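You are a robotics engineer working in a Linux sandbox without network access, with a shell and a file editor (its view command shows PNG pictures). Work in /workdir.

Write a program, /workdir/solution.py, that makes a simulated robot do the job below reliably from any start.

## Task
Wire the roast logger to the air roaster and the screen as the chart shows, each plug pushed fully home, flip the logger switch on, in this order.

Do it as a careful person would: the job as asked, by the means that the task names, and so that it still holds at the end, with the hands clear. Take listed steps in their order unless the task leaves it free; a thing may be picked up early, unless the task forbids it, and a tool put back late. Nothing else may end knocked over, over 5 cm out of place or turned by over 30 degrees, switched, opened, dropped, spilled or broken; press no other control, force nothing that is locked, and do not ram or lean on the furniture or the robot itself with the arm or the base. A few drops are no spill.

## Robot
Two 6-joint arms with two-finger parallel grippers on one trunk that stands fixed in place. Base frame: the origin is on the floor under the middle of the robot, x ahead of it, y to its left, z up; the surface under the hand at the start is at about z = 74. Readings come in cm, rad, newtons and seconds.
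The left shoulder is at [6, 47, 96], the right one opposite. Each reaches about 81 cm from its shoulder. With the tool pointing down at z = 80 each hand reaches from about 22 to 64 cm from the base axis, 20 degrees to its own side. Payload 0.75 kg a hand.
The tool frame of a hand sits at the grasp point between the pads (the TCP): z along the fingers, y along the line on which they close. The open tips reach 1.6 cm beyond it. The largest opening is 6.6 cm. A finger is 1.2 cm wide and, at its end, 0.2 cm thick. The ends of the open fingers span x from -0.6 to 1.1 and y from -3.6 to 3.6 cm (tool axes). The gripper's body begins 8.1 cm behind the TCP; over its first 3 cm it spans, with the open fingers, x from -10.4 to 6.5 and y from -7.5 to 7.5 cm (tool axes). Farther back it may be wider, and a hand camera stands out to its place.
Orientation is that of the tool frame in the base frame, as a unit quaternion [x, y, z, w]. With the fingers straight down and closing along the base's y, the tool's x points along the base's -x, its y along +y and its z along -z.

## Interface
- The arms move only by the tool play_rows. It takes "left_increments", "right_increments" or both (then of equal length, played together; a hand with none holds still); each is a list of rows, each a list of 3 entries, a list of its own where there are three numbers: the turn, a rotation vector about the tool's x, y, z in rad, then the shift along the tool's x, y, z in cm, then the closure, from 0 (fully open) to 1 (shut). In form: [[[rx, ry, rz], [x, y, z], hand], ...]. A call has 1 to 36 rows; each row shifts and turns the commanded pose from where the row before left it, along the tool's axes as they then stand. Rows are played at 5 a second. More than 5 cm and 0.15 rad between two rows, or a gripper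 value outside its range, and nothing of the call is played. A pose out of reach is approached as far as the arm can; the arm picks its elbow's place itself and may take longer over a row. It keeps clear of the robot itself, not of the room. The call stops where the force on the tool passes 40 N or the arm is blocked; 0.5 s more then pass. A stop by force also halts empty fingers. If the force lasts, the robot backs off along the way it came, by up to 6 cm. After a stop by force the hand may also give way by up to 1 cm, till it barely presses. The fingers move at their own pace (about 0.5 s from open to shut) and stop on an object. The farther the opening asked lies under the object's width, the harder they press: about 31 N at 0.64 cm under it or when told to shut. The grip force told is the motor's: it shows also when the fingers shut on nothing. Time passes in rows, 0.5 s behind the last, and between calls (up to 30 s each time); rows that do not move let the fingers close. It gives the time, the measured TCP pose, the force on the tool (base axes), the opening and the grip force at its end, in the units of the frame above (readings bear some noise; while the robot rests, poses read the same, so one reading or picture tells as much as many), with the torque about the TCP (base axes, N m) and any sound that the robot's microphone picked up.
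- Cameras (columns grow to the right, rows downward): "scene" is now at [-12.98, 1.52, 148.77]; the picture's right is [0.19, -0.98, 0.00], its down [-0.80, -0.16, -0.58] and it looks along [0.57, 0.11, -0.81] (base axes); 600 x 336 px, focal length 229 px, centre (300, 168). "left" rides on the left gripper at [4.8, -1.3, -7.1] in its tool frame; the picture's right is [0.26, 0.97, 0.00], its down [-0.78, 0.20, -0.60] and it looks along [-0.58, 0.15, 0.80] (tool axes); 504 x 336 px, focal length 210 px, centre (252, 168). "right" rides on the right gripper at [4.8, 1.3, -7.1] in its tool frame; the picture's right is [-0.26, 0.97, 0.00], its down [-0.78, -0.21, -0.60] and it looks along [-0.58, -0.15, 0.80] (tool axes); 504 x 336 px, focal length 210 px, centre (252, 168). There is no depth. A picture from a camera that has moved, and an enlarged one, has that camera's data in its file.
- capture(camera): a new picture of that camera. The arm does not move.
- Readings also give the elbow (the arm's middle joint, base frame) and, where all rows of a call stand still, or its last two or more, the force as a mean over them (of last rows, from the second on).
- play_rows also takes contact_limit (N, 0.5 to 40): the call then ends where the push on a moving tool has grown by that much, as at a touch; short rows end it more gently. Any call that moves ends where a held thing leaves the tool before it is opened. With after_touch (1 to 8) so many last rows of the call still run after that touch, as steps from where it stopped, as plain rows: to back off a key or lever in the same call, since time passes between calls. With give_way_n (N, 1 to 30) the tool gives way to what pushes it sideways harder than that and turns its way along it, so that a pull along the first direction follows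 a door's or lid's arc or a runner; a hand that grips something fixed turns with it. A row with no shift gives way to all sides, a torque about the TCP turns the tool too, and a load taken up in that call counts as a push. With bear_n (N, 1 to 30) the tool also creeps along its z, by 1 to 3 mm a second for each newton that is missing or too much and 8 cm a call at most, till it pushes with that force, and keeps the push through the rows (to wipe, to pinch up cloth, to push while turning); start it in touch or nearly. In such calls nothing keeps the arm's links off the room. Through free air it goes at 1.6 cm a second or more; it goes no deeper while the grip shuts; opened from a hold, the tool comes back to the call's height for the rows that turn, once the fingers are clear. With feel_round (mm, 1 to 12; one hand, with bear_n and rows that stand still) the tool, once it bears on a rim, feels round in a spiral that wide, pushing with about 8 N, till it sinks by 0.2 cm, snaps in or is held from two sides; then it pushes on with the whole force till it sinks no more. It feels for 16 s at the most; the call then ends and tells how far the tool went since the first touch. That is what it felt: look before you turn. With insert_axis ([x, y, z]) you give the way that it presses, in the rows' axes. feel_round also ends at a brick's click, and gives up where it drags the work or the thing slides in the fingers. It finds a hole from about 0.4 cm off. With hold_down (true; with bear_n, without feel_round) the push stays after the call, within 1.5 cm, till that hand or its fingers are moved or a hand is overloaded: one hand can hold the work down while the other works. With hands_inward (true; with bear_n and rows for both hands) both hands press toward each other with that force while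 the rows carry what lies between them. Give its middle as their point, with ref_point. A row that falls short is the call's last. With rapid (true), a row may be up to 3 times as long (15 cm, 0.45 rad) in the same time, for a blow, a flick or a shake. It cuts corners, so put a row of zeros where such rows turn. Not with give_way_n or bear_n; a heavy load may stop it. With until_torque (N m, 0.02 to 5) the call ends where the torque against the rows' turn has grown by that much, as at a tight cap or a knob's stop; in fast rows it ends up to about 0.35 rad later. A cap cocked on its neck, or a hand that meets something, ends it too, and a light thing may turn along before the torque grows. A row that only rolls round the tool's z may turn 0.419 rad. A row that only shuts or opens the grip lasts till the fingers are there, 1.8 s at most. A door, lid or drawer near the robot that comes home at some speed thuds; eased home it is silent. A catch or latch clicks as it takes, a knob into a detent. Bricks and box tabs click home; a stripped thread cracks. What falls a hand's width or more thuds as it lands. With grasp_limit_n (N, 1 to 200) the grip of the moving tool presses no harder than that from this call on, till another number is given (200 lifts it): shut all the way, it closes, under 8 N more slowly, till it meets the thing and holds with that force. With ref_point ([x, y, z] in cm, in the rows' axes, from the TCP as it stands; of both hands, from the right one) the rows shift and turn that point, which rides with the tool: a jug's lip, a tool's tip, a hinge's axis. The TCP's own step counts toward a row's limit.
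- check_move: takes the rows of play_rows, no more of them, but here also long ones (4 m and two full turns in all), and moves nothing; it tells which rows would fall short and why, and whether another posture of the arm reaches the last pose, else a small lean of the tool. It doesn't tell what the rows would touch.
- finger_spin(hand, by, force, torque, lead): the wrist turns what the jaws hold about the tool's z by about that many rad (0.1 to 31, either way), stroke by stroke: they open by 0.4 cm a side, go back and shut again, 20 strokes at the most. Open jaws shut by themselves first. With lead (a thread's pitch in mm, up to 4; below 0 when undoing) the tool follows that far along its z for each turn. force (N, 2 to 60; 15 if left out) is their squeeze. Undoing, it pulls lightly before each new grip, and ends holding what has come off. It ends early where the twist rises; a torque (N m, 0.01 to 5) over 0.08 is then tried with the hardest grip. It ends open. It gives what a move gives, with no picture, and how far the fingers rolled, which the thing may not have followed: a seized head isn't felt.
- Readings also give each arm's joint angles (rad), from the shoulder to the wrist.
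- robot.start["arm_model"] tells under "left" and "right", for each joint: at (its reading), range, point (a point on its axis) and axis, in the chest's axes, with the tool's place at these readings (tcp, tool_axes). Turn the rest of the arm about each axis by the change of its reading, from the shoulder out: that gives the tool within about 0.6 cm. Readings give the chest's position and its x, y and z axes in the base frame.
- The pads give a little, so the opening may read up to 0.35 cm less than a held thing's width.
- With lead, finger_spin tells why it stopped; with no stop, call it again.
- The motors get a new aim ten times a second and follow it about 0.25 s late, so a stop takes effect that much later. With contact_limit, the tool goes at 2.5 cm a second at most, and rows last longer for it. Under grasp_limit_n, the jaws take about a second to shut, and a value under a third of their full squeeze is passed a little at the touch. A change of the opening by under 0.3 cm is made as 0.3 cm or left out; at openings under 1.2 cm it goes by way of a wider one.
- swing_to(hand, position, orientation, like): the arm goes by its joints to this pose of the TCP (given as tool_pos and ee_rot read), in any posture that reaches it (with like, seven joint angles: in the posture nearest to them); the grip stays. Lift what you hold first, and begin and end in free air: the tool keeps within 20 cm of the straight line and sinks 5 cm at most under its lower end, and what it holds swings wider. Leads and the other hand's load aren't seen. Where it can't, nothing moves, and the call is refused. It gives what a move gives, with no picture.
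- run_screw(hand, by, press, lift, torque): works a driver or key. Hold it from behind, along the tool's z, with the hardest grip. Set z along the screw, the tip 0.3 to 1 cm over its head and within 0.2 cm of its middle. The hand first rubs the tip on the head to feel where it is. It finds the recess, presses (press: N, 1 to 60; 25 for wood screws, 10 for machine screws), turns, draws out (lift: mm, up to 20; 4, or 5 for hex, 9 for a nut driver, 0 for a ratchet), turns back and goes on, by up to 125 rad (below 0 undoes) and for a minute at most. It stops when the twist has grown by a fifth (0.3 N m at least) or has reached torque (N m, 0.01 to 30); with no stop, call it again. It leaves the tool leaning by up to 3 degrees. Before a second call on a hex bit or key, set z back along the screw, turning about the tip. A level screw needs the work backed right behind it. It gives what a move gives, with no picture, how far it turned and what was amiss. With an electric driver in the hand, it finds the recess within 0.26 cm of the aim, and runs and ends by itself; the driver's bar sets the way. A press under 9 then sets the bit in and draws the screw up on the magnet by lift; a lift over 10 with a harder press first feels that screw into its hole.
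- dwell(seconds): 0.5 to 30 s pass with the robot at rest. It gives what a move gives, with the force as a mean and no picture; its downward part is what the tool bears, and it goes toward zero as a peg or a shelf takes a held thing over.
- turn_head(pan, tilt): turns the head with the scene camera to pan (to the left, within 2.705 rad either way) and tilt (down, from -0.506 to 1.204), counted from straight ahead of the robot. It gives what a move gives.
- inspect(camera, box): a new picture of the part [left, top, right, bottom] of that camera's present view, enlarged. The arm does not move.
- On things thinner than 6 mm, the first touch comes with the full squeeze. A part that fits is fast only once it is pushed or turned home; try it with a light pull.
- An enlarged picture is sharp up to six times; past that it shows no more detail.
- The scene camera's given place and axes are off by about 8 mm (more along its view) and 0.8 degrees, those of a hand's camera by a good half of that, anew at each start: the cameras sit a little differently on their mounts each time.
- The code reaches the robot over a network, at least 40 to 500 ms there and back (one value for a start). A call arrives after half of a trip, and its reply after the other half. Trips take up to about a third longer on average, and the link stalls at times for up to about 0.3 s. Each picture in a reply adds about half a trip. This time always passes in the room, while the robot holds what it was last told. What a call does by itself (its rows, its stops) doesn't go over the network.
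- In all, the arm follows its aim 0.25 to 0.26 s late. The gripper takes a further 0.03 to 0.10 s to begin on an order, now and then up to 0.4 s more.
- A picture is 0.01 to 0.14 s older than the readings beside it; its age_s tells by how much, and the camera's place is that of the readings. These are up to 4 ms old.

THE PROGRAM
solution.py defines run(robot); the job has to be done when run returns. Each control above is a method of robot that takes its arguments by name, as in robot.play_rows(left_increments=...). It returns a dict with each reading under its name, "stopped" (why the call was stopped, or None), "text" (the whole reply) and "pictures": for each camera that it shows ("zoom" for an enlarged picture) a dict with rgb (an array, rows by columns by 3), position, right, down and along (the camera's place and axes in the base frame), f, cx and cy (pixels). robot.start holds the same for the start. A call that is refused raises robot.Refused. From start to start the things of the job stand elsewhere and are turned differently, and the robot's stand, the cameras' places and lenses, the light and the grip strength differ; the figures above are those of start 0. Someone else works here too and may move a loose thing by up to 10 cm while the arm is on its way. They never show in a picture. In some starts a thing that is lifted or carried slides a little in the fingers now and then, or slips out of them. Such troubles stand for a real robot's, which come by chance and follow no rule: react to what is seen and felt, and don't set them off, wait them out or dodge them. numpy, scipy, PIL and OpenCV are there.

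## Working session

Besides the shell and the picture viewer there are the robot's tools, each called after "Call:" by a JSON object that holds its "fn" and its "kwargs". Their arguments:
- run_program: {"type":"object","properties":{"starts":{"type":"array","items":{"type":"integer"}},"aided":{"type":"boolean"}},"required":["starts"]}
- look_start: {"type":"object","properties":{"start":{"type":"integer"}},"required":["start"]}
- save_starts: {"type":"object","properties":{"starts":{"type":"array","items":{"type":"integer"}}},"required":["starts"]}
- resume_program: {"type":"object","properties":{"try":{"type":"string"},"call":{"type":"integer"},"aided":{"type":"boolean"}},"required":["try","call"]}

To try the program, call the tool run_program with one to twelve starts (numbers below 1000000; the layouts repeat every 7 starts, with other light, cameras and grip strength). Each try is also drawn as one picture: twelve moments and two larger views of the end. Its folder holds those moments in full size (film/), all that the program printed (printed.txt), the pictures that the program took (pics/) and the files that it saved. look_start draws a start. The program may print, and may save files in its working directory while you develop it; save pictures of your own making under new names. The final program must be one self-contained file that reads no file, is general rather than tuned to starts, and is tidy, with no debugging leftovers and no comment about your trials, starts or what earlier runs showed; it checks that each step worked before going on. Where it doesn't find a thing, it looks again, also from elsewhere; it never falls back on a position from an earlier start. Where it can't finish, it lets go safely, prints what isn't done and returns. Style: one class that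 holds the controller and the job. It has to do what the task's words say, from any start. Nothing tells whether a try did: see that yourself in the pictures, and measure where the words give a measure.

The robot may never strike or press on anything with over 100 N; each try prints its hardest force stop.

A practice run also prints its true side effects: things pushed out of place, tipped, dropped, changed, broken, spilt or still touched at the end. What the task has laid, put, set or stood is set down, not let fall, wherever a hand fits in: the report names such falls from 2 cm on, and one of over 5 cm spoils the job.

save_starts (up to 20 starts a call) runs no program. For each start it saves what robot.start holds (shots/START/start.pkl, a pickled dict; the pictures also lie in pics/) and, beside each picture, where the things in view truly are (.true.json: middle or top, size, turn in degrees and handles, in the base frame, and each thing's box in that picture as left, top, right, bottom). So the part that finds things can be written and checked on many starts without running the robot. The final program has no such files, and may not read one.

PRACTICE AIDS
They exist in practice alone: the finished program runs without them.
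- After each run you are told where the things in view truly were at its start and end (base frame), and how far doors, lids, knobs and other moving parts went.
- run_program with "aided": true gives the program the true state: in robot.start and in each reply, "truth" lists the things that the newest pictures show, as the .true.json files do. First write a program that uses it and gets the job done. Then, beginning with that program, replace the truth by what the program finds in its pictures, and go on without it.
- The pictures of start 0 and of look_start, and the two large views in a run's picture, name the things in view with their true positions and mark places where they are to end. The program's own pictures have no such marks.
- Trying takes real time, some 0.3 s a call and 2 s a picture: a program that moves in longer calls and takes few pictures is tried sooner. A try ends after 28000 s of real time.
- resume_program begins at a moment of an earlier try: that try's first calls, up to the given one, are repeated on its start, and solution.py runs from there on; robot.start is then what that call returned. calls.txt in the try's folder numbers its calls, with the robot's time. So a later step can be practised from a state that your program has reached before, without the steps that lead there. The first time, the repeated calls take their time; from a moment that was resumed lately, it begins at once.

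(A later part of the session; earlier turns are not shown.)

```bash
cd /workdir && cat src/c_survey.py
```

```text
    # ------------------------------------------------------------------------------ the devices

    def find_device_edges(self, view):
        """The lines along which large things meet the table on the robot's side."""
        near, left, scale = 24.0, 52.0, 4
        plan = straighten(view, view.rgb, (near, left, self.table), (0, -1, 0), (1, 0, 0), (2 * left, 46), scale)
        _, saturation, value = hsv(plan)
        wood = np.median(saturation[:20 * scale]), np.median(value[:20 * scale])
        edges = []
        for dark, mask in ((False, (saturation < 0.6 * wood[0]) & (value > 0.7 * wood[1])),
                           (True, value < 0.5 * wood[1])):
            for blob in blobs(opened(mask, 3 * scale), 50 * scale ** 2):
                columns = np.nonzero(blob.mask.any(axis=0))[0]
                rows = blob.mask[:, columns].argmax(axis=0)
                on_line = max((np.abs(rows - slope * columns - offset) < 0.5 * scale
                               for slope in np.arange(-0.4, 0.41, 0.04)
                               for offset in np.percentile(rows - slope * columns, [10])), key=np.sum)
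                if on_line.sum() < 7 * scale or not 0 < np.median(rows[on_line]) < 40 * scale:
                    continue
                slope, offset = np.polyfit(columns[on_line], rows[on_line], 1)
                first, last = columns[np.abs(rows - slope * columns - offset) < 2.5 * scale][[0, -1]]
                middle = (first + last) / 2
                position = near + (slope * middle + offset) / scale, left - middle / scale, self.table + SOCKET_HEIGHT
                edges.append(Record(pose=level(position, np.arctan(slope)), width=(last - first) / scale, dark=dark))
        return edges

    def read_front(self, edge):
        """Find the sockets and labels on a front; None if it has no sockets."""
        view = self.look("scene", place(edge.pose, (0, 0, 2)), 6)
        grey, scale = whiteness(view.rgb), 20
        half = edge.width / 2 + 3
        image = front_picture(view, grey, edge.pose, half, 2.5, (2 * half, 5), scale)
        kinds = list(HOLES)
        scores = np.array([similarity(image, blur(socket_template(HOLES[kind], edge.dark, (3.2, 1.8), scale), 1.0))
                           for kind in kinds])
        scores[:, cv2.dilate(image, disc(scale))[18:-17, 32:-31] - cv2.erode(image, disc(scale))[18:-17, 32:-31] < 30] = 0
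        best, found = scores.max(axis=0), []
        while best.max() > 0.55:
            row, column = np.unravel_index(best.argmax(), best.shape)
            kind = scores[:, row, column].argmax()
            u, v, _ = peak(np.where(np.abs(np.arange(best.shape[1]) - column) < 5, scores[kind], 0))
            if not found or abs(1.6 - v / scale - found[0][2]) < 0.6:
                found.append((kinds[kind], half - 1.6 - u / scale, 1.6 - v / scale))
            best[:, max(0, column - 3 * scale):column + 3 * scale] = 0
        if not found:
            return None
        found.sort(key=lambda socket: -socket[1])
        pixels = project(view, place(edge.pose, [(0, y, z) for _, y, z in found]))
        lefts = SOCKET_PITCH * ((len(found) - 1) / 2 - np.arange(len(found)))
        if np.abs(np.diff([y for _, y, _ in found]) + SOCKET_PITCH).max(initial=0) > 0.5:
            return None
        return Record(view=view, dark=edge.dark, kinds=[kind for kind, _, _ in found], lefts=lefts,
                      pixels=pixels, foot=self.trace_foot(view, edge))

    def trace_foot(self, view, edge):
        """Two pixels, left and right, on the line where a front meets the wood."""
        line = [(0, y, -SOCKET_HEIGHT) for y in np.linspace(0.33, -0.33, 25) * edge.width]
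        warmth = view.rgb[..., 0].astype(np.float32) - view.rgb[..., 2]
        pixels, _ = find_edges(warmth, project(view, place(edge.pose, line)), np.tile([0.0, 1.0], (25, 1)), 14, 0)
        slope, offset = theilslopes(pixels[:, 1], pixels[:, 0], method="joint")[:2]
        return np.array([(u, slope * u + offset) for u in pixels[[0, -1], 0]])

    def fit_scene_camera(self, fronts, free_fronts):
        """Correct the head camera by the sockets it sees; free fronts are moved to suit it instead."""
        head = fronts[0].view.given

        def error(x):
            return head @ pose(x[:3], x[3:6]) @ inverse(head)

        def placed(x, k):
            return level(np.r_[x[6 + 3 * k:8 + 3 * k], self.table + SOCKET_HEIGHT], x[8 + 3 * k])

        def residual(x):
            misses = [np.diff(x[8::3]) / 0.005]
            for k, front in enumerate(fronts):
                front.view.camera = error(x) @ front.view.given
                sockets = project(front.view, place(placed(x, k), np.outer(front.lefts, (0, 1, 0))))
                left, right = (place(inverse(placed(x, k)), on_plane(front.view, pixel, level((0, 0, self.table))))
                               for pixel in front.foot)
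                misses += [(sockets - front.pixels).ravel() / 0.25, [(left[0] - right[0]) / 0.07]]
            return np.concatenate(misses)

        mean = np.r_[np.zeros(6), np.ravel([np.r_[front.pose[:2, 3], yaw_of(front.pose)] for front in fronts])]
        spread = np.r_[0.8, 0.8, 1.3, [0.014] * 3, ([10, 10, 0.5] if free_fronts else [0.1, 0.1, 0.005]) * len(fronts)]
        x, _ = fuse(mean, np.diag(spread ** 2), residual)
        self.scene_error = error(x)
        for k, front in enumerate(fronts):
            front.view.camera = self.scene_error @ front.view.given
            if free_fronts:
                front.pose = placed(x, k)

    def learn_front(self, front):
        """Make the sockets of a front, and the marks by which a hand camera will know it."""
        front.marks, grey = [], whiteness(front.view.rgb)
        for kind, left, pixel in zip(front.kinds, front.lefts, front.pixels):
            for offset, radius in HOLES[kind]:
                size = (1.0, 1.0) if radius else (1.9, 1.6)
                template = blur(socket_template([(0, radius)], front.dark, size, FRONT_SCALE), 1.0)
                front.marks.append(Record(y=left + offset, z=0.0, template=template, label=False))
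            upright = front.pose @ pose(turn=(0, np.pi / 2, 0))
            here = level(on_plane(front.view, pixel, upright), yaw_of(front.pose))
            label = front_picture(front.view, grey, here, 2.6, LABEL_RISE + 0.8, (5.2, 1.6))
            ink = np.clip((label - np.median(label)) * (1 if front.dark else -1), 0, None)
            ink[:, :8] = ink[:, -8:] = 0
            columns = np.nonzero(ink.max(axis=0) > 0.5 * ink.max())[0]
            cuts = np.linspace(columns[0], columns[-1], 1 + max(1, round(np.ptp(columns) / 50))).astype(int)
            for first, last in zip(cuts[:-1] - 6, cuts[1:] + 7):
                front.marks.append(Record(y=left + 2.6 - (first + last) / 2 / FRONT_SCALE, z=LABEL_RISE,
                                          template=label[:, first:last].copy(), label=True))
            self.sockets.append(Record(front=front, kind=kind, left=left, pixel=pixel, word=word_shape(ink),
                                       colour=None, way=None, done=False, ajar=None, passed=False, tries=0))

    def find_devices(self):
        for pan, tilt in ((0, 0.78), (0.1, 0.7), (-0.1, 0.88)):
            self.now = self.robot.turn_head(pan=pan, tilt=tilt)
            fronts = [self.read_front(edge) for edge in self.find_device_edges(self.look("scene"))]
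            fronts = [front for front in fronts if front]
            if sorted(kind for front in fronts for kind in front.kinds) == sorted(2 * list(LEADS.values())):
                break
        else:
            raise Trouble("the ten sockets were not found")
        row = level((0, 0, self.table + SOCKET_HEIGHT))
        for front in fronts:
            front.pose = level(np.mean([on_plane(front.view, pixel, row) for pixel in front.pixels], axis=0))
        self.fit_scene_camera(fronts, True)
        self.fronts = fronts
        known = len(self.belief)
        shared = np.kron(np.ones((len(fronts),) * 2), np.diag([2.0, 1.5, 0.014, 0.02]) ** 2)
        self.doubt = np.pad(self.doubt, (0, 4 * len(fronts)))
        self.doubt[known:, known:] = shared + np.diag(np.tile([0.6, 0.4, 0.008, 0.02], len(fronts)) ** 2)
        for front in fronts:
            front.first = len(self.belief)
            self.belief = np.r_[self.belief, front.pose[:2, 3], yaw_of(front.pose), 0]
            self.learn_front(front)

    def front_pose(self, front, belief=None):
        belief = self.belief if belief is None else belief
        x, y, yaw = belief[front.first:front.first + 3]
        return level((x, y, belief[24] + SOCKET_HEIGHT), yaw)

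    def socket_pose(self, socket):
        return self.front_pose(socket.front) @ pose((0, socket.left, 0))

    # ------------------------------------------------------------------------------ the chart

    @staticmethod
    def find_chart_lines(rgb):
        """Both ends of each coloured line on the chart, by colour; empty if they are not all seen."""
        _, saturation, value = hsv(rgb)
        paper = blur((saturation < 0.3) & (value > 130), 5)
        found = []
        for colour, hue in HUES.items():
            tint = (np.abs((hsv(rgb)[0] - hue + 90) % 180 - 90) < (7 if hue < 40 else 25)) & (value > 70)
            for blob in blobs(tint & (saturation > (0.4 if hue < 40 else 0.2)), 30):
                left, _, width, height = blob.box
                if width > max(20, 2.5 * height) and paper[blob.mask].mean() > 0.3:
                    rows, columns = np.nonzero(blob.mask)
                    line = np.polyfit(columns, rows, 1)
                    ends = np.array([[u, np.polyval(line, u)] for u in (left, left + width - 1)])
                    found.append((colour, ends))
        for _, ends in found:
            length = np.linalg.norm(ends[1] - ends[0])
            lines = {colour: other for colour, other in found
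                     if (np.abs(other - ends) < (0.3 * length, 1.5 * length)).all()}
            if len(lines) == len(HUES):
                return lines
        return {}

    def read_chart_rows(self, view):
        """The two words that the chart joins by each lead; empty if it cannot be read."""
        lines = self.find_chart_lines(view.rgb)
        if not lines:
            return {}
        order = sorted(lines, key=lambda colour: lines[colour][:, 1].mean())
        heights = np.array([lines[colour][:, 1].mean() for colour in order])
        steps = np.r_[0, np.cumsum(np.round(np.diff(heights) / np.diff(heights).min()))]
        corners = np.array([[(u, 150 + 70 * step) for u in (220, 470)] for step in steps], np.float32)
        warp, _ = cv2.findHomography(np.concatenate([lines[colour] for colour in order]), corners.reshape(-1, 2))
        sheet = cv2.warpPerspective(view.rgb.max(axis=2), warp, (690, 560), flags=cv2.INTER_CUBIC)
        ink = np.clip(cv2.dilate(blur(sheet, 2), disc(41)) - sheet, 0, None)
        rows = {colour: int(150 + 70 * step) for colour, step in zip(order, steps)}
        free = [150 + 70 * step for step in range(-1, 5) if step not in steps]
        rows["black"] = max(free, key=lambda row: np.percentile(ink[row - 5:row + 6, 250:440].max(axis=0), 10))
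        bold = cv2.morphologyEx(ink, cv2.MORPH_OPEN, np.ones((4, 4))) > 0.4 * np.percentile(ink, 99)
        ink = ink * cv2.dilate(bold.astype(np.uint8), disc(7))
        return {colour: [word_shape(ink[row - 8:row + 24, left:left + 172]) for left in (35, 483)]
                for colour, row in rows.items()}

    def read_chart(self):
        """Give each socket the colour of the lead that the chart shows in it."""
        depth = np.mean([front.pose[0, 3] for front in self.fronts]) + 25
        for left, zoom in ((0, 2.2), (35, 2.2), (-35, 2.2), (0, 3.5), (20, 3.5), (-20, 3.5)):
            view = self.look("scene", (depth, left, self.table + 18), zoom)
            lines = self.find_chart_lines(view.rgb)
            if not lines:
                continue
            ends = np.concatenate(list(lines.values()))
            middle = on_plane(view, (ends.min(axis=0) + ends.max(axis=0)) / 2, pose((depth, 0, 0), (0, np.pi / 2, 0)))
            rows = self.read_chart_rows(self.look("scene", middle, min(6, zoom * 145 / np.ptp(ends[:, 0]))))
            words = [(colour, word) for colour, pair in rows.items() for word in pair]
            if not words:
                continue
            likeness = np.array([[word_likeness(word, socket.word) if socket.kind == LEADS[colour] else -9
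                                  for socket in self.sockets] for colour, word in words])
            picked = linear_sum_assignment(-likeness)
            self.note("chart", likeness=likeness, words=words)
            if likeness[picked].min() > 0.4:
                for i, j in zip(*picked):
                    self.sockets[j].colour = words[i][0]
                return
        raise Trouble("the chart could not be read")

    # ------------------------------------------------------------------------------ calibration

    def calibrate_mount(self, hand):
        """Learn how the camera sits on the hand from the outline of the open fingers."""
        views = []
        for y in (30, 22):
            self.travel(hand, pointing((33, y * SIDE[hand], self.table + 16)))
            views.append(self.look(hand, place(self.tool(hand), (0, 0, 0.6)), 1.7))
        view = views[-1]
        bright = np.max([straighten(other, other.rgb.max(axis=2), *self.pixel_plane(view, other))
                         for other in views], axis=0).astype(np.float32)
        outlines = [finger_outline(side, view.opening) for side in (-1, 1)]
        active = 12 * HANDS.index(hand) + np.arange(6, 12)

        def seen(belief, outline):
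            return project(view, outline, self.camera_in_tool(hand, belief))

        light = np.clip((bright - 65) / 25, -1, 1)
        reach, tips = int(view.f / 6), []
        for outline in outlines:
            corners = seen(self.belief, outline)
            drawing = np.ones(bright.shape, np.float32)
            cv2.fillPoly(drawing, [np.round(corners).astype(np.int32)], -1)
            u, v = np.round(corners[2]).astype(int)
            template = drawing[v - 20:v + 50, u - 35:u + 35]
            area = np.pad(light, reach)[v - 20:v + 50 + 2 * reach, u - 35:u + 35 + 2 * reach]
            tips.append(corners[2] + peak(similarity(area, template))[:2] - reach)
        belief, _ = fuse(self.belief, self.doubt,
                         lambda x: (seen(x, [outline[2] for outline in outlines]) - tips).ravel(), active)

        def samples(belief):
            points, normals = [], []
            for side, outline in zip((-1, 1), outlines):
                corners = seen(belief, outline)
                for k, count in ((0, 12), (1, 5), (3, 10)):
                    along = corners[k + 1] - corners[k]
                    points += [corners[k] + t * along for t in np.linspace(0.15, 0.85, count)]
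                    normals += [side * np.array([along[1], -along[0]]) / np.linalg.norm(along)] * count
            return np.array(points), np.array(normals)

        for reach in (10, 6, 3, 2):
            points, normals = samples(belief)
            edges, found = find_edges(bright, points, normals, reach, 4)

            def residual(x):
                return ((samples(x)[0] - edges) * normals).sum(axis=1)[found] / 0.8

            belief, doubt = fuse(self.belief, self.doubt, residual, active)
        self.note("mount", hand=hand, good=(np.abs(residual(belief)) < 1).sum(), errors=self.errors(hand, belief))
        if (np.abs(residual(belief)) < 1).sum() < 0.7 * len(points):
            return False
        self.belief, self.doubt = belief, doubt
        return True

    @staticmethod
    def pixel_plane(view, other):
        """Arguments by which straighten() lays another enlargement by the same camera over a view."""
        corner = place(other.camera, np.append(-0.5 - view.centre, view.f))
        return corner, other.camera[:3, 0], other.camera[:3, 1], view.rgb.shape[1::-1], 1

    def mark_points(self, front, marks, belief):
        rise = belief[front.first + 3]
        return np.array([(0, mark.y, mark.z + rise * mark.label) for mark in marks])

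    def search_front(self, view, front, wide):
        """Where the front seems to be in a hand camera's picture, found from all its marks together."""
        scale, start = (8, self.front_pose(front)) if wide else (20, self.front_pose(front))
        reach = 5.5 if wide else 1.0
        half = front.lefts[0] + 3
        sign = 1 if front.dark else -1

        def ink(image):
            size = disc(0.8 * scale)
            raised = cv2.morphologyEx(sign * image, cv2.MORPH_TOPHAT, size)
            return blur(raised, 0.15 * scale if wide else 0.08 * scale)

        template = ink(front_picture(front.view, whiteness(front.view.rgb), front.pose, half, 3.1, (2 * half, 4.2), scale))
        grey = blur(whiteness(view.rgb), max(0.5, 0.4 * view.f / 18 / scale))
        free = 1 - cv2.dilate(view.hidden, disc(9)).astype(np.float32)
        free[[0, -1]] = free[:, [0, -1]] = 0
        pivot = on_plane(view, np.array(view.rgb.shape[1::-1]) / 2, start @ pose(turn=(0, np.pi / 2, 0)))
        ray = (pivot - view.camera[:3, 3]) / np.linalg.norm(pivot - view.camera[:3, 3])
        guesses = product(np.arange(-6, 6.1, 1.0), np.radians([-6, -3, 0, 3, 6]), np.radians([-5, 0, 5]))
        best = (-np.inf, start)
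        for depth, roll, yaw in guesses if wide else [(0, 0, 0)]:
            guess = pose(pivot + depth * ray, (roll, 0, yaw)) @ pose(-pivot) @ start
            window = guess, half + reach, 3.1 + reach, (2 * (half + reach), 4.2 + 2 * reach), scale
            shown = front_picture(view, free, *window)
            seen = ink(front_picture(view, grey, *window)) * shown
            match = cv2.matchTemplate(seen, template, cv2.TM_CCORR)
            power = (cv2.matchTemplate(seen ** 2, np.ones_like(template), cv2.TM_CCORR) + 10 * scale ** 2)
            share = cv2.matchTemplate(shown, template ** 2, cv2.TM_CCORR) + 0.15 * (template ** 2).sum()
            u, v, score = peak(match / np.sqrt(power * share))
            if score > best[0]:
                best = score, guess @ pose((0, reach - u / scale, reach - v / scale))
        return best[1]

    def match_marks(self, view, front, guess, reach):
        """The marks that are found near where a guess of the front's pose puts them, and their pixels."""
        distance = np.linalg.norm(view.camera[:3, 3] - guess[:3, 3])
        grey = blur(whiteness(view.rgb), max(0.4, 0.3 * view.f / min(distance, 16) / FRONT_SCALE))
        limit = np.array(view.rgb.shape[1::-1]) - 1
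        margin = int(reach * FRONT_SCALE)
        marks, pixels = [], []
        for mark in front.marks:
            height, width = np.array(mark.template.shape) / FRONT_SCALE
            rim = [(0, mark.y + a * width * 0.4, mark.z + b * height * 0.4) for a in (-1, 0, 1) for b in (-1, 0, 1)]
            rim = np.round(project(view, place(guess, rim))).astype(int)
            if (rim < 0).any() or (rim > limit).any() or view.hidden[rim[:, 1], rim[:, 0]].any():
                continue
            edge = margin / FRONT_SCALE
            area = front_picture(view, grey, guess, mark.y + width / 2 + edge, mark.z + height / 2 + edge,
                                 (width + 2 * edge, height + 2 * edge))
            u, v, score = peak(similarity(area, mark.template))
            if score > 0.6:
                marks.append(mark)
                pixels.append(project(view, place(guess, (0, mark.y + edge - u / FRONT_SCALE,
                                                          mark.z + edge - v / FRONT_SCALE))))
        return marks, np.array(pixels)

    def register(self, view, front, wide=False, learn=True, least=3):
        """Set a hand camera's true pose by the marks on a front, and learn from it; tell if it worked."""
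        known = len(self.belief)
        play = np.array([0.0008, 0.0008, 0.0008, 0.002, 0.002, 0.002]) * (1 if learn else 4)
        mean, cov = np.r_[self.belief, np.zeros(6)], np.pad(self.doubt, (0, 6))
        cov[known:, known:] = np.diag(play ** 2)
        active = np.r_[12 * HANDS.index(view.name) + np.arange(12), 24, front.first + np.arange(4), known + np.arange(6)]
        start, guess = view.camera, self.search_front(view, front, wide)
        for reach in (0.45, 0.3, 0.15) if wide else (0.25, 0.12):
            marks, pixels = self.match_marks(view, front, guess, reach)
            if len(marks) < least:
                view.camera = start
                return False
            distance = np.linalg.norm(place(guess, self.mark_points(front, marks, mean)) - view.camera[:3, 3], axis=1)
            spread = np.array([0.03 if mark.label else 0.012 for mark in marks]) * view.f / distance

            def residual(x):
                points = place(self.front_pose(front, x), self.mark_points(front, marks, x))
                seen = project(view, points, self.true_camera(view, x, x[known:]))
                return ((seen - pixels) / spread[:, None]).ravel()

            x, after = fuse(mean, cov, residual, active)
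            view.camera = self.true_camera(view, x, x[known:])
            guess = self.front_pose(front, x)
        good = (np.abs(residual(x)).reshape(-1, 2).max(axis=1) < 2.5).sum()
        surprise = (x - mean) @ np.linalg.solve(cov, x - mean)
        self.note("register", view=view, pixels=pixels, good=good, surprise=surprise, play=x[known:] / play)
        if good < max(least, 0.7 * len(marks)) or surprise > 45:
            view.camera = start
            return False
        if learn:
            self.belief, self.doubt = x[:known], after[:known, :known]
        else:
            view.camera = self.front_pose(front) @ inverse(guess) @ view.camera
        return True

    def calibrate_arm(self, hand):
        """Learn an arm's joint errors and the places of the fronts from views of the sockets."""
        if not (self.calibrate_mount(hand) or self.calibrate_mount(hand)):
            raise Trouble(f"the {hand} camera does not show the fingers")
        near = [socket for socket in self.sockets
                if self.ease(hand, self.socket_pose(socket) @ pointing((-4, 0, 1), 0, LEAN)) > 0]
        rich = max(self.fronts, key=lambda front: sum(socket.front is front for socket in near))
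        middle = np.mean([socket.left for socket in near if socket.front is rich])
        for back, left in ((13, 0), (11, 3), (15, -3), (10, 0)):
            spot = self.front_pose(rich) @ pose((0, middle + left, 0))
            self.travel(hand, spot @ pointing((-back, 0, 6), 0, LEAN))
            if self.register(self.look(hand, place(spot, (0, 0, 1)), 1.6), rich, wide=True, least=7):
                break
        else:
            raise Trouble(f"the {hand} camera does not show the sockets")
        stances = [((-7, 0, 7), 0.0, 0.2), ((-8, 2, 2.5), -0.3, 0.5), ((-8, -2, 3.5), 0.3, 0.42)]
        for front in sorted(self.fronts, key=lambda front: front is not rich):
            lefts = [socket.left for socket in near if socket.front is front]
            seen = 0
            for k, left in enumerate(np.linspace(lefts[0], lefts[-1], 3) if lefts else []):
                spot = self.front_pose(front) @ pose((0, left, 0))
                for position, yaw, lean in stances[k:] + stances[:k]:
                    if self.ease(hand, spot @ pointing(position, yaw, lean)) > 0:
                        break
                self.travel(hand, spot @ pointing(position, yaw, lean))
                view = self.look(hand, place(spot, (0, 0, 1)), 2.2)
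                seen += self.register(view, front) or self.register(view, front, wide=True)
            if lefts and not seen:
                raise Trouble(f"the {hand} camera does not show all the sockets")
        self.park(hand)

    def survey(self):
        for hand in HANDS:
            self.park(hand)
        self.find_devices()
        self.read_chart()
        for hand in HANDS:
            self.calibrate_arm(hand)
        for front in self.fronts:
            front.pose = self.front_pose(front)
        self.fit_scene_camera(self.fronts, False)
```

```bash
cd /workdir && cat src/d_plugs.py src/e_take.py
```

```text
    # ------------------------------------------------------------------------------ the plugs

    def outline_edges(self, view, colour, plug, reach, gloss):
        """Points of a plug's outline that are in sight, their normals in the picture, the edges found
        within reach of them and whether each was found."""
        shape = PLUGS[LEADS[colour]]
        eye = place(inverse(plug), view.camera[:3, 3])
        points, along, outward, sleeve = plug_outline(shape, eye, gloss)
        pixels, ahead, outside = (project(view, place(plug, points + step)) for step in (0, 0.05 * along, 0.05 * outward))
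        normals = (ahead - pixels)[:, ::-1] * (1, -1)
        normals *= np.sign(((pixels - outside) * normals).sum(axis=1, keepdims=True))
        normals /= np.linalg.norm(normals, axis=1, keepdims=True)
        body, _, cord = (project(view, place(plug, part)) for part in plug_parts(shape))
        covered = np.where(sleeve, covers(body, pixels), covers(cord, pixels))
        hidden = view.hidden | cv2.dilate(np.uint8(other_cords(view, colour)), disc(5))
        free = ~covered & (ndimage.map_coordinates(hidden, pixels.T[::-1], order=0, cval=1) == 0)
        edges, found = np.zeros_like(pixels), np.zeros(len(pixels), bool)
        for part, shade in ((~sleeve, colour), (sleeve, "black")):
            edges[part], found[part] = find_edges(tint(view.rgb, shade), pixels[part], normals[part],
                                                  max(1.5, reach * view.f / np.linalg.norm(eye)), 0.03)
        return points[free], normals[free], centre_edges(view.rgb, edges, normals)[free], found[free]

    def fit_plug(self, view, colour, guess, spread, reaches):
        """A plug's pose fitted to its outline, with the share of the outline that agrees.

        The spread tells how far the guess may be off, along and about the axes of the body's middle."""
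        middle = pose((-PLUGS[LEADS[colour]].body[0] / 2, 0, 0))
        blurred = max(0.4, 0.015 * view.f / np.linalg.norm(guess[:3, 3] - view.camera[:3, 3]))

        def moved(x):
            return guess @ middle @ pose(x[:3], x[3:]) @ inverse(middle)

        def fit(gloss):
            x = np.zeros(6)
            for reach in reaches:
                points, normals, edges, found = self.outline_edges(view, colour, moved(x), reach, gloss)
                if found.sum() < 6:
                    return Record(colour=colour, pose=guess, share=0.0)

                def residual(x):
                    misses = ((project(view, place(moved(x), points)) - edges) * normals).sum(axis=1)
                    return misses[found] / (blurred * max(1, reach / 0.15))

                x, _ = fuse(np.zeros(6), np.diag(np.square(spread) / 4), residual)
            return Record(colour=colour, pose=moved(x), share=(np.abs(residual(x)) < 2).sum() / max(len(points), 25))

        return max(map(fit, PLUGS[LEADS[colour]].gloss), key=lambda plug: plug.share)

    def fit_loose_plug(self, view, colour, guess, reaches):
        """The pose of a plug on the table; its stiff cord may hold it tilted or on an edge."""
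        length, width, height = PLUGS[LEADS[colour]].body
        plug = self.fit_plug(view, colour, guess, (0.4, 0.4, 0.2, 0.03, 0.03, 0.2), reaches)
        middle = place(guess, (-length / 2, 0, 0))
        ray = view.camera[:3, 3] - middle
        for roll, pitch in ((0, 0.3), (0.5, 0), (-0.5, 0), (0, -0.2), (0.5, 0.25), (-0.5, 0.25)):
            if plug.share > 0.75:
                break
            rise = (length * np.sin(abs(pitch)) + width * np.sin(abs(roll)) + height * np.cos(roll)) / 2 - 0.1
            tilted = (level(middle + ray * (self.table + rise - middle[2]) / ray[2], yaw_of(guess))
                      @ pose(turn=(0, pitch, 0)) @ pose((length / 2, 0, 0), (roll, 0, 0)))
            other = self.fit_plug(view, colour, tilted, (0.4, 0.4, 0.2, 0.3, 0.15, 0.2), reaches)
            plug = other if other.share > plug.share + 0.1 else plug
        return plug

    def laid_flat(self, plug):
        """The pose that a loose plug would have if it lay flat."""
        length, _, height = shape_of(plug).body
        x, y, z = middle_of(plug)
        return level((x, y, min(z, self.table + height / 2 + 0.15)), yaw_of(plug.pose)) @ pose((length / 2, 0, 0))

    def match_plug(self, view, colour, masks, spot):
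        """The best poses near a spot, with scores, for a plug that lies flat, by masks of its colour and of black."""
        shape, scale, half, reach = PLUGS[LEADS[colour]], 8, 4.5, 1.25
        corner = spot - (half + reach, half + reach, 0)
        own, black = (straighten(view, mask, corner, (1, 0, 0), (0, 1, 0), [2 * (half + reach)] * 2, scale,
                                 cv2.BORDER_CONSTANT) for mask in masks)
        eye, matches = view.camera[:3, 3] - spot, []
        for yaw in np.radians(np.arange(0, 360, 10)):
            plug = level((0, 0, 0), yaw) @ pose((shape.body[0] / 2, 0, 0))
            body, sleeve, cord = areas = np.zeros((3, int(2 * half * scale), int(2 * half * scale)), np.uint8)
            for area, part in zip(areas, plug_parts(shape)):
                rays = place(plug, part) - eye
                paint_hull(area, ((eye - rays * eye[2] / rays[:, 2:])[:, :2] + half) * scale - 0.5)
            body = cv2.erode(body, disc(3))
            ring = cv2.dilate(body, disc(scale + 2)) > (cv2.dilate(body, disc(3)) | cord)
            sleeve, body = sleeve > body, body > sleeve
            u, v, score = peak(np.pad(
                cv2.matchTemplate(own, np.float32(body / body.sum() - ring / ring.sum()), cv2.TM_CCORR)
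                + cv2.matchTemplate(black, np.float32(0.3 * sleeve / (sleeve.sum() + 1)), cv2.TM_CCORR), 1, "edge"))
            matches.append((score, shifted(plug, spot + ((u - 1) / scale - reach, (v - 1) / scale - reach, 0))))
        matches.sort(key=lambda match: -match[0])
        best = matches[0]
        reverse = next(match for match in matches if match[1][:3, 0] @ best[1][:3, 0] < -0.7)
        return [match for match in (best, reverse) if match[0] > max(0.6, best[0] - 0.15)]

    def find_plugs(self, view, colour, middle, size):
        """The plugs of a colour that lie on the table within a rectangle."""
        shape, scale = PLUGS[LEADS[colour]], 8
        corner = np.r_[np.asarray(middle[:2]) - np.array(size) / 2, self.table + shape.body[2] / 2]
        detail = view.f / np.linalg.norm(view.camera[:3, 3] - np.r_[middle[:2], self.table])
        unknown = cv2.dilate(np.uint8(other_cords(view, colour)), disc(3)) > 0
        masks = [np.float32(view.masks[shade] * (view.hidden == 0)) for shade in (colour, "black")]
        masks = [np.where(unknown, blur(mask * ~unknown, 0.3 * detail) / (blur(~unknown, 0.3 * detail) + 0.02), mask)
                 for mask in masks]
        plan = straighten(view, masks[0], corner - (3, 3, 0), (1, 0, 0), (0, 1, 0), np.add(size, 6), scale)
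        plan = blur(plan, 0.15 * scale) > 0.45
        if colour == "black":
            plan = plan > cv2.dilate(opened(plan, 3.2 * scale), disc(scale))
        plan = plan[3 * scale:-3 * scale, 3 * scale:-3 * scale]
        plan[:, max(0, int((self.row_of_fronts - 0.7 - corner[0]) * scale)):] = 0
        shown = straighten(view, np.ones_like(view.hidden), corner, (1, 0, 0), (0, 1, 0), size, scale, cv2.BORDER_CONSTANT)
        bulk, plugs = blur(opened(plan * shown, 0.9 * scale), 0.6 * scale), []
        for _ in range(12):
            row, column = np.unravel_index(bulk.argmax(), bulk.shape)
            if bulk[row, column] < 0.5:
                break
            cv2.circle(bulk, (int(column), int(row)), 2 * scale, 0, -1)
            for score, guess in self.match_plug(view, colour, masks, corner + (column / scale, row / scale, 0)):
                plug = self.fit_loose_plug(view, colour, guess, (0.35, 0.2, 0.1))
                plug.score = score + plug.share
                plugs.append(plug)
        return distinct([plug for plug in plugs if plug.score > 1.3])

    @property
    def row_of_fronts(self):
        return min(self.belief[front.first] for front in self.fronts)

    def survey_plugs(self, colours):
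        """The loose plugs of these colours, as the head camera shows them."""
        for hand in HANDS:
            self.park(hand)
        plugs = []
        for y in (34, 0, -34):
            view = self.look("scene", (self.row_of_fronts - 15, y, self.table), 3.5)
            self.note("survey", view=view)
            for colour in colours:
                plugs += self.find_plugs(view, colour, (self.row_of_fronts - 17, y), (34, 44))
        return distinct(plugs)

    def search_plugs(self, colours):
        """The loose plugs of these colours, as the hand cameras show them from above the table."""
        plugs = []
        for hand in HANDS:
            self.closure[hand] = 0.0
            for back, out in ((12, 44), (12, 30), (12, 16), (12, 3), (24, 8), (24, 24), (24, 40)):
                spot = np.array([self.row_of_fronts - back, SIDE[hand] * out, self.table])
                above = pointing(spot + (0, 0, 13), 0, 0.3)
                if self.ease(hand, above) > 0:
                    self.travel(hand, above)
                    view = self.look(hand, spot, 1.4)
                    plugs += [plug for colour in colours for plug in self.find_plugs(view, colour, spot, (26, 22))]
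            self.park(hand)
        return distinct(plugs)

    # ------------------------------------------------------------------------------ taking a plug

    def comfort(self, hand, tool):
        """How easily an arm brings the tool to a pose and draws it back; below 0 it cannot."""
        points = place(tool, gripper_hull())
        room = np.where(points[:, 2] < self.table + CASE_HEIGHT + 0.5, 0.0, 5.0)
        if (points[:, 0] > self.row_of_fronts + room).any():
            return -1.0
        return min(self.ease(hand, tool), self.ease(hand, tool @ pose((0, 0, -7))))

    def direct_way(self, plug, socket):
        """The hand and grip that suit best to take a plug and put it in a socket, and the plug's pose there.

        A jack is round, so it may go in rolled toward the hand's own side, which lengthens the reach."""
        ways = [Record(hand=hand, grip=grip_on(plug, LEAN + more), roll=pose(turn=(-SIDE[hand] * roll, 0, 0)),
                       cost=0.3 * abs(more) + 0.05 * roll)
                for hand in HANDS for more in (0.0, 0.13, -0.13, 0.24, -0.24)
                for roll in ((0.0, 0.4, 0.7) if socket.kind == "jack" else (0.0,))]
        for way in ways:
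            way.ease = self.comfort(way.hand, self.socket_pose(socket) @ way.roll @ way.grip)
            if way.ease > 0:
                way.ease = min(way.ease, self.comfort(way.hand, self.laid_flat(plug) @ way.grip))
        return max(ways, key=lambda way: min(way.ease, 0.18) - way.cost * (way.ease > 0) + (way.ease > 0))

    def descend(self, hand, tool, *backs):
        """Go by steps along the fingers' direction toward a pose of the tool."""
        for back in backs:
            if not self.nudge(hand, tool @ pose((0, 0, -back)) @ inverse(self.tool(hand))):
                raise Trouble(f"the {hand} hand was stopped on its way down")

    def take(self, hand, plug, grip, clearance):
        """Grip a plug that lies on the table, steering by the hand's camera, and lift it.

        The fingers go down shut and open just above the plug, so that no cord gets between them, and
        the plug is drawn back before it rises, so that its nose does not hook a cord."""
        self.closure[hand] = 0.95
        self.travel(hand, *(self.laid_flat(plug) @ grip @ pose((0, 0, -back)) for back in (13, 8)))
        view = self.look(hand, middle_of(plug), 2)
        near = self.find_plugs(view, plug.colour, middle_of(plug), (9, 9))
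        self.note("hover", view=view, plugs=near)
        if not any(alike(plug, other) for other in near):
            self.doubted.append(plug)
            self.seen_close = [other for other in near if apart(plug, other) < 2]
            raise Trouble(f"the {plug.colour} plug is not where it was seen")
        plug = next(other for other in near if alike(plug, other))
        self.descend(hand, self.laid_flat(plug) @ grip, 3.5, 1.8)
        self.set_opening(hand, shape_of(plug).body[1] + 2 * clearance)
        view = self.look(hand, middle_of(plug), 3)
        closer = self.fit_loose_plug(view, plug.colour, self.laid_flat(plug), (0.3, 0.15, 0.08))
        self.note("near", view=view, plugs=[closer], share=closer.share, p=closer.pose[:3, 3], r=Rotation.from_matrix(closer.pose[:3, :3]).as_euler("ZYX"))
        plug = closer if closer.share > 0.45 else plug
        self.descend(hand, self.laid_flat(plug) @ grip, 0.8, 0)
        self.note("miss", d=(inverse(self.laid_flat(plug) @ grip) @ self.tool(hand))[:3, 3])
        self.doubted, self.seen_close = [], []
        self.shut_on(hand, plug)
        here, back = self.tool(hand), -self.laid_flat(plug)[:3, 0]
        way = [shifted(here, back * far + (0, 0, up)) for far, up in ((1, 1), (3.5, 1.8), (3.5, 6.5))]
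        if self.comfort(hand, way[1]) < 0:
            way = [here @ pose((0, 0, -2.5)), shifted(here, (0, 0, 6.5))]
        self.travel(hand, *way[:-1], shifted(way[-1], (min(0.0, self.row_of_fronts - 10 - way[-1][0, 3]), 0, 0)), stride=2.0)
        self.note("lifted", f=np.array(self.now[hand + "_force"]), width=self.now[hand + "_width"])
        if self.now[hand + "_force"][2] < -13:
            raise Trouble(f"the {plug.colour} plug is caught on a cord")

    def shut_on(self, hand, plug):
        """Close the fingers on a plug, which sets it square between them."""
        width = self.set_opening(hand, 0)
        self.note("shut", width=width)
        if abs(width + 0.08 - shape_of(plug).body[1]) > 0.15:
            raise Trouble(f"the fingers did not close on the {plug.colour} plug alone")
        seat = inverse(self.tool(hand)) @ plug.pose
        across = np.array([0, np.sign(seat[1, 1]), 0])
        along = seat[:3, 0] * (1, 0, 1) / np.hypot(seat[0, 0], seat[2, 0])
        seat[:3] = np.column_stack([along, across, np.cross(along, across), seat[:3, 3] * (1, 0, 1)])
        self.held = Record(hand=hand, colour=plug.colour, seat=seat, seen=False)

    def check_hold(self):
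        if self.held and self.now[self.held.hand + "_width"] < 0.8:
            colour, self.held = self.held.colour, None
            raise Trouble(f"the {colour} plug slipped out of the fingers")

    def measure_hold(self):
        """See how the plug sits in the fingers, since it may slide there; gives the picture."""
        self.check_hold()
        held = self.held
        view = self.look(held.hand, place(self.tool(held.hand) @ held.seat, (-0.3, 0, 0)), 2.3)
        guess = view.camera @ inverse(self.camera_in_tool(held.hand)) @ held.seat
        plug = self.fit_plug(view, held.colour, guess, (0.3, 0.15, 0.2, 0.04, 0.15, 0.06), (0.2, 0.1, 0.06))
        if plug.share < 0.75:
            guesses = [guess @ pose((x - 1.5, 0, z), (0, pitch, 0)) @ pose((1.5, 0, 0))
                       for x, z, pitch in product((-0.5, 0, 0.5), (-0.4, 0), (-0.3, 0, 0.3))]
            other = max((self.fit_plug(view, held.colour, other, (0.5, 0.1, 0.4, 0.04, 0.3, 0.04), (0.3, 0.15, 0.06))
                         for other in guesses), key=lambda plug: plug.share)
            plug = other if other.share > plug.share + 0.15 else plug
        # The distance from the camera shows only in the outline's size, so small changes of it are not trusted.
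        shift = plug.pose[:3, 3] - guess[:3, 3]
        ray = guess[:3, 3] - view.camera[:3, 3]
        along = shift @ ray / np.linalg.norm(ray)
        across = np.sqrt(max(0.0, shift @ shift - along ** 2))
        change = inverse(guess) @ plug.pose
        slid = across > 0.08 or abs(along) > 0.35 or np.linalg.norm(turn_of(change)) > 0.07
        self.note("hold", view=view, plugs=[plug], share=plug.share, along=along, across=across, r=turn_of(change), slid=slid)
        if plug.share > 0.55 and (slid or not held.seen):
            held.seat, held.seen = held.seat @ change, True
        return view

    def let_go(self, hand):
        """Open a little, and draw the fingers back and up."""
        self.set_opening(hand, min(FULL_OPENING, self.now[hand + "_width"] + 1.0))
        self.held = None
        here = self.tool(hand)
        self.command(hand, [self.as_read(hand, shifted(here, shift)) for shift in ((-0.5, 0, 2.5), (-2, 0, 7))], 1.5)

    def lay_down(self, spot):
        """Lay the held plug flat on the table at a pose."""
        hand = self.held.hand
        self.measure_hold()
        self.travel(hand, *(shifted(spot, (0, 0, up)) @ inverse(self.held.seat) for up in (6.5, 2)))
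        self.measure_hold()
        for up in (0.6, 0.0):
            tool = shifted(spot, (0, 0, up)) @ inverse(self.held.seat)
            lowest = place(tool, finger_hull(1, 0))[:, 2].min()
            self.nudge(hand, shifted(tool, (0, 0, max(0.0, self.table - lowest))) @ inverse(self.tool(hand)))
        self.let_go(hand)

    def free_spots(self, plug, yaws):
        """Poses in the middle of the table at which a plug may be laid, the freest of cords first."""
        shape, scale, near, right = shape_of(plug), 5, self.row_of_fronts - 30, -30
        view = self.look("scene", (self.row_of_fronts - 15, 0, self.table), 3.5)
        value = view.rgb.max(axis=2)
        taken = np.float32(np.any([*view.masks.values(), value < 0.62 * np.median(value)], axis=0))
        plan = straighten(view, taken, (near, right, self.table + 0.3), (1, 0, 0), (0, 1, 0), (30, 60), scale)
        room = ndimage.distance_transform_edt(blur(plan, 1) < 0.3) / scale
        length, width = shape.body[:2]
        outline = [(x, 0, 0) for x in (1.2, -length - 1.2)]
        outline += [(x, side * width / 2, 0) for x in np.linspace(0, -length, 4) for side in (-1, 0, 1)]
        outline += [(-length / 2, side * (width / 2 + 0.7), 0) for side in (-1, 1)]
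        spots = []
        for back, y, yaw in product(np.arange(7, 21), np.arange(-14, 15), yaws):
            spot = level((self.row_of_fronts - back, y, self.table + shape.body[2] / 2), yaw)
            columns, rows = ((place(spot, outline)[:, :2] - (near, right)) * scale).astype(int).T
            spots.append((min(room[rows, columns].min(), 2.0) - 0.04 * abs(y) - 0.04 * abs(back - 12) - 0.3 * abs(yaw), spot))
        return [spot for _, spot in sorted(spots, key=lambda spot: -spot[0])]

    def pass_on(self, plug, socket, clearance):
        """Lay a plug where the hand that serves its socket can take it, or at least nearer to that."""
        ways = [Record(hand=hand, grip=grip_on(plug, lean, turn), cost=abs(lean - LEAN) * 0.1 + 0.03 * turn)
                for hand in HANDS for lean in (LEAN, 0.2, 0.0) for turn in (0.0, np.pi)]
        for way in ways:
            way.ease = self.comfort(way.hand, self.laid_flat(plug) @ way.grip)
        ways = sorted((way for way in ways if way.ease > 0), key=lambda way: way.cost - min(way.ease, 0.15))
        side = np.sign(yaw_of(plug.pose))
        for yaws, ready in (((0.0, 0.35, -0.35), True), ((side * np.pi / 2,), False)):
            spots = self.free_spots(plug, yaws)[:120]
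            for way, spot in product(ways, spots):
                if self.comfort(way.hand, spot @ way.grip) > 0.08 and abs(yaw_of(spot @ way.grip @ pointing((0, 0, 0)))) < 1.7:
                    if not ready or self.direct_way(Record(colour=plug.colour, pose=spot), socket).ease > 0.07:
                        self.note("pass", hand=way.hand, spot=spot[:3, 3], yaw=yaw_of(spot))
                        self.take(way.hand, plug, way.grip, clearance)
                        self.lay_down(spot)
                        return
        raise Trouble(f"no hand can take the {plug.colour} plug where it lies")
```

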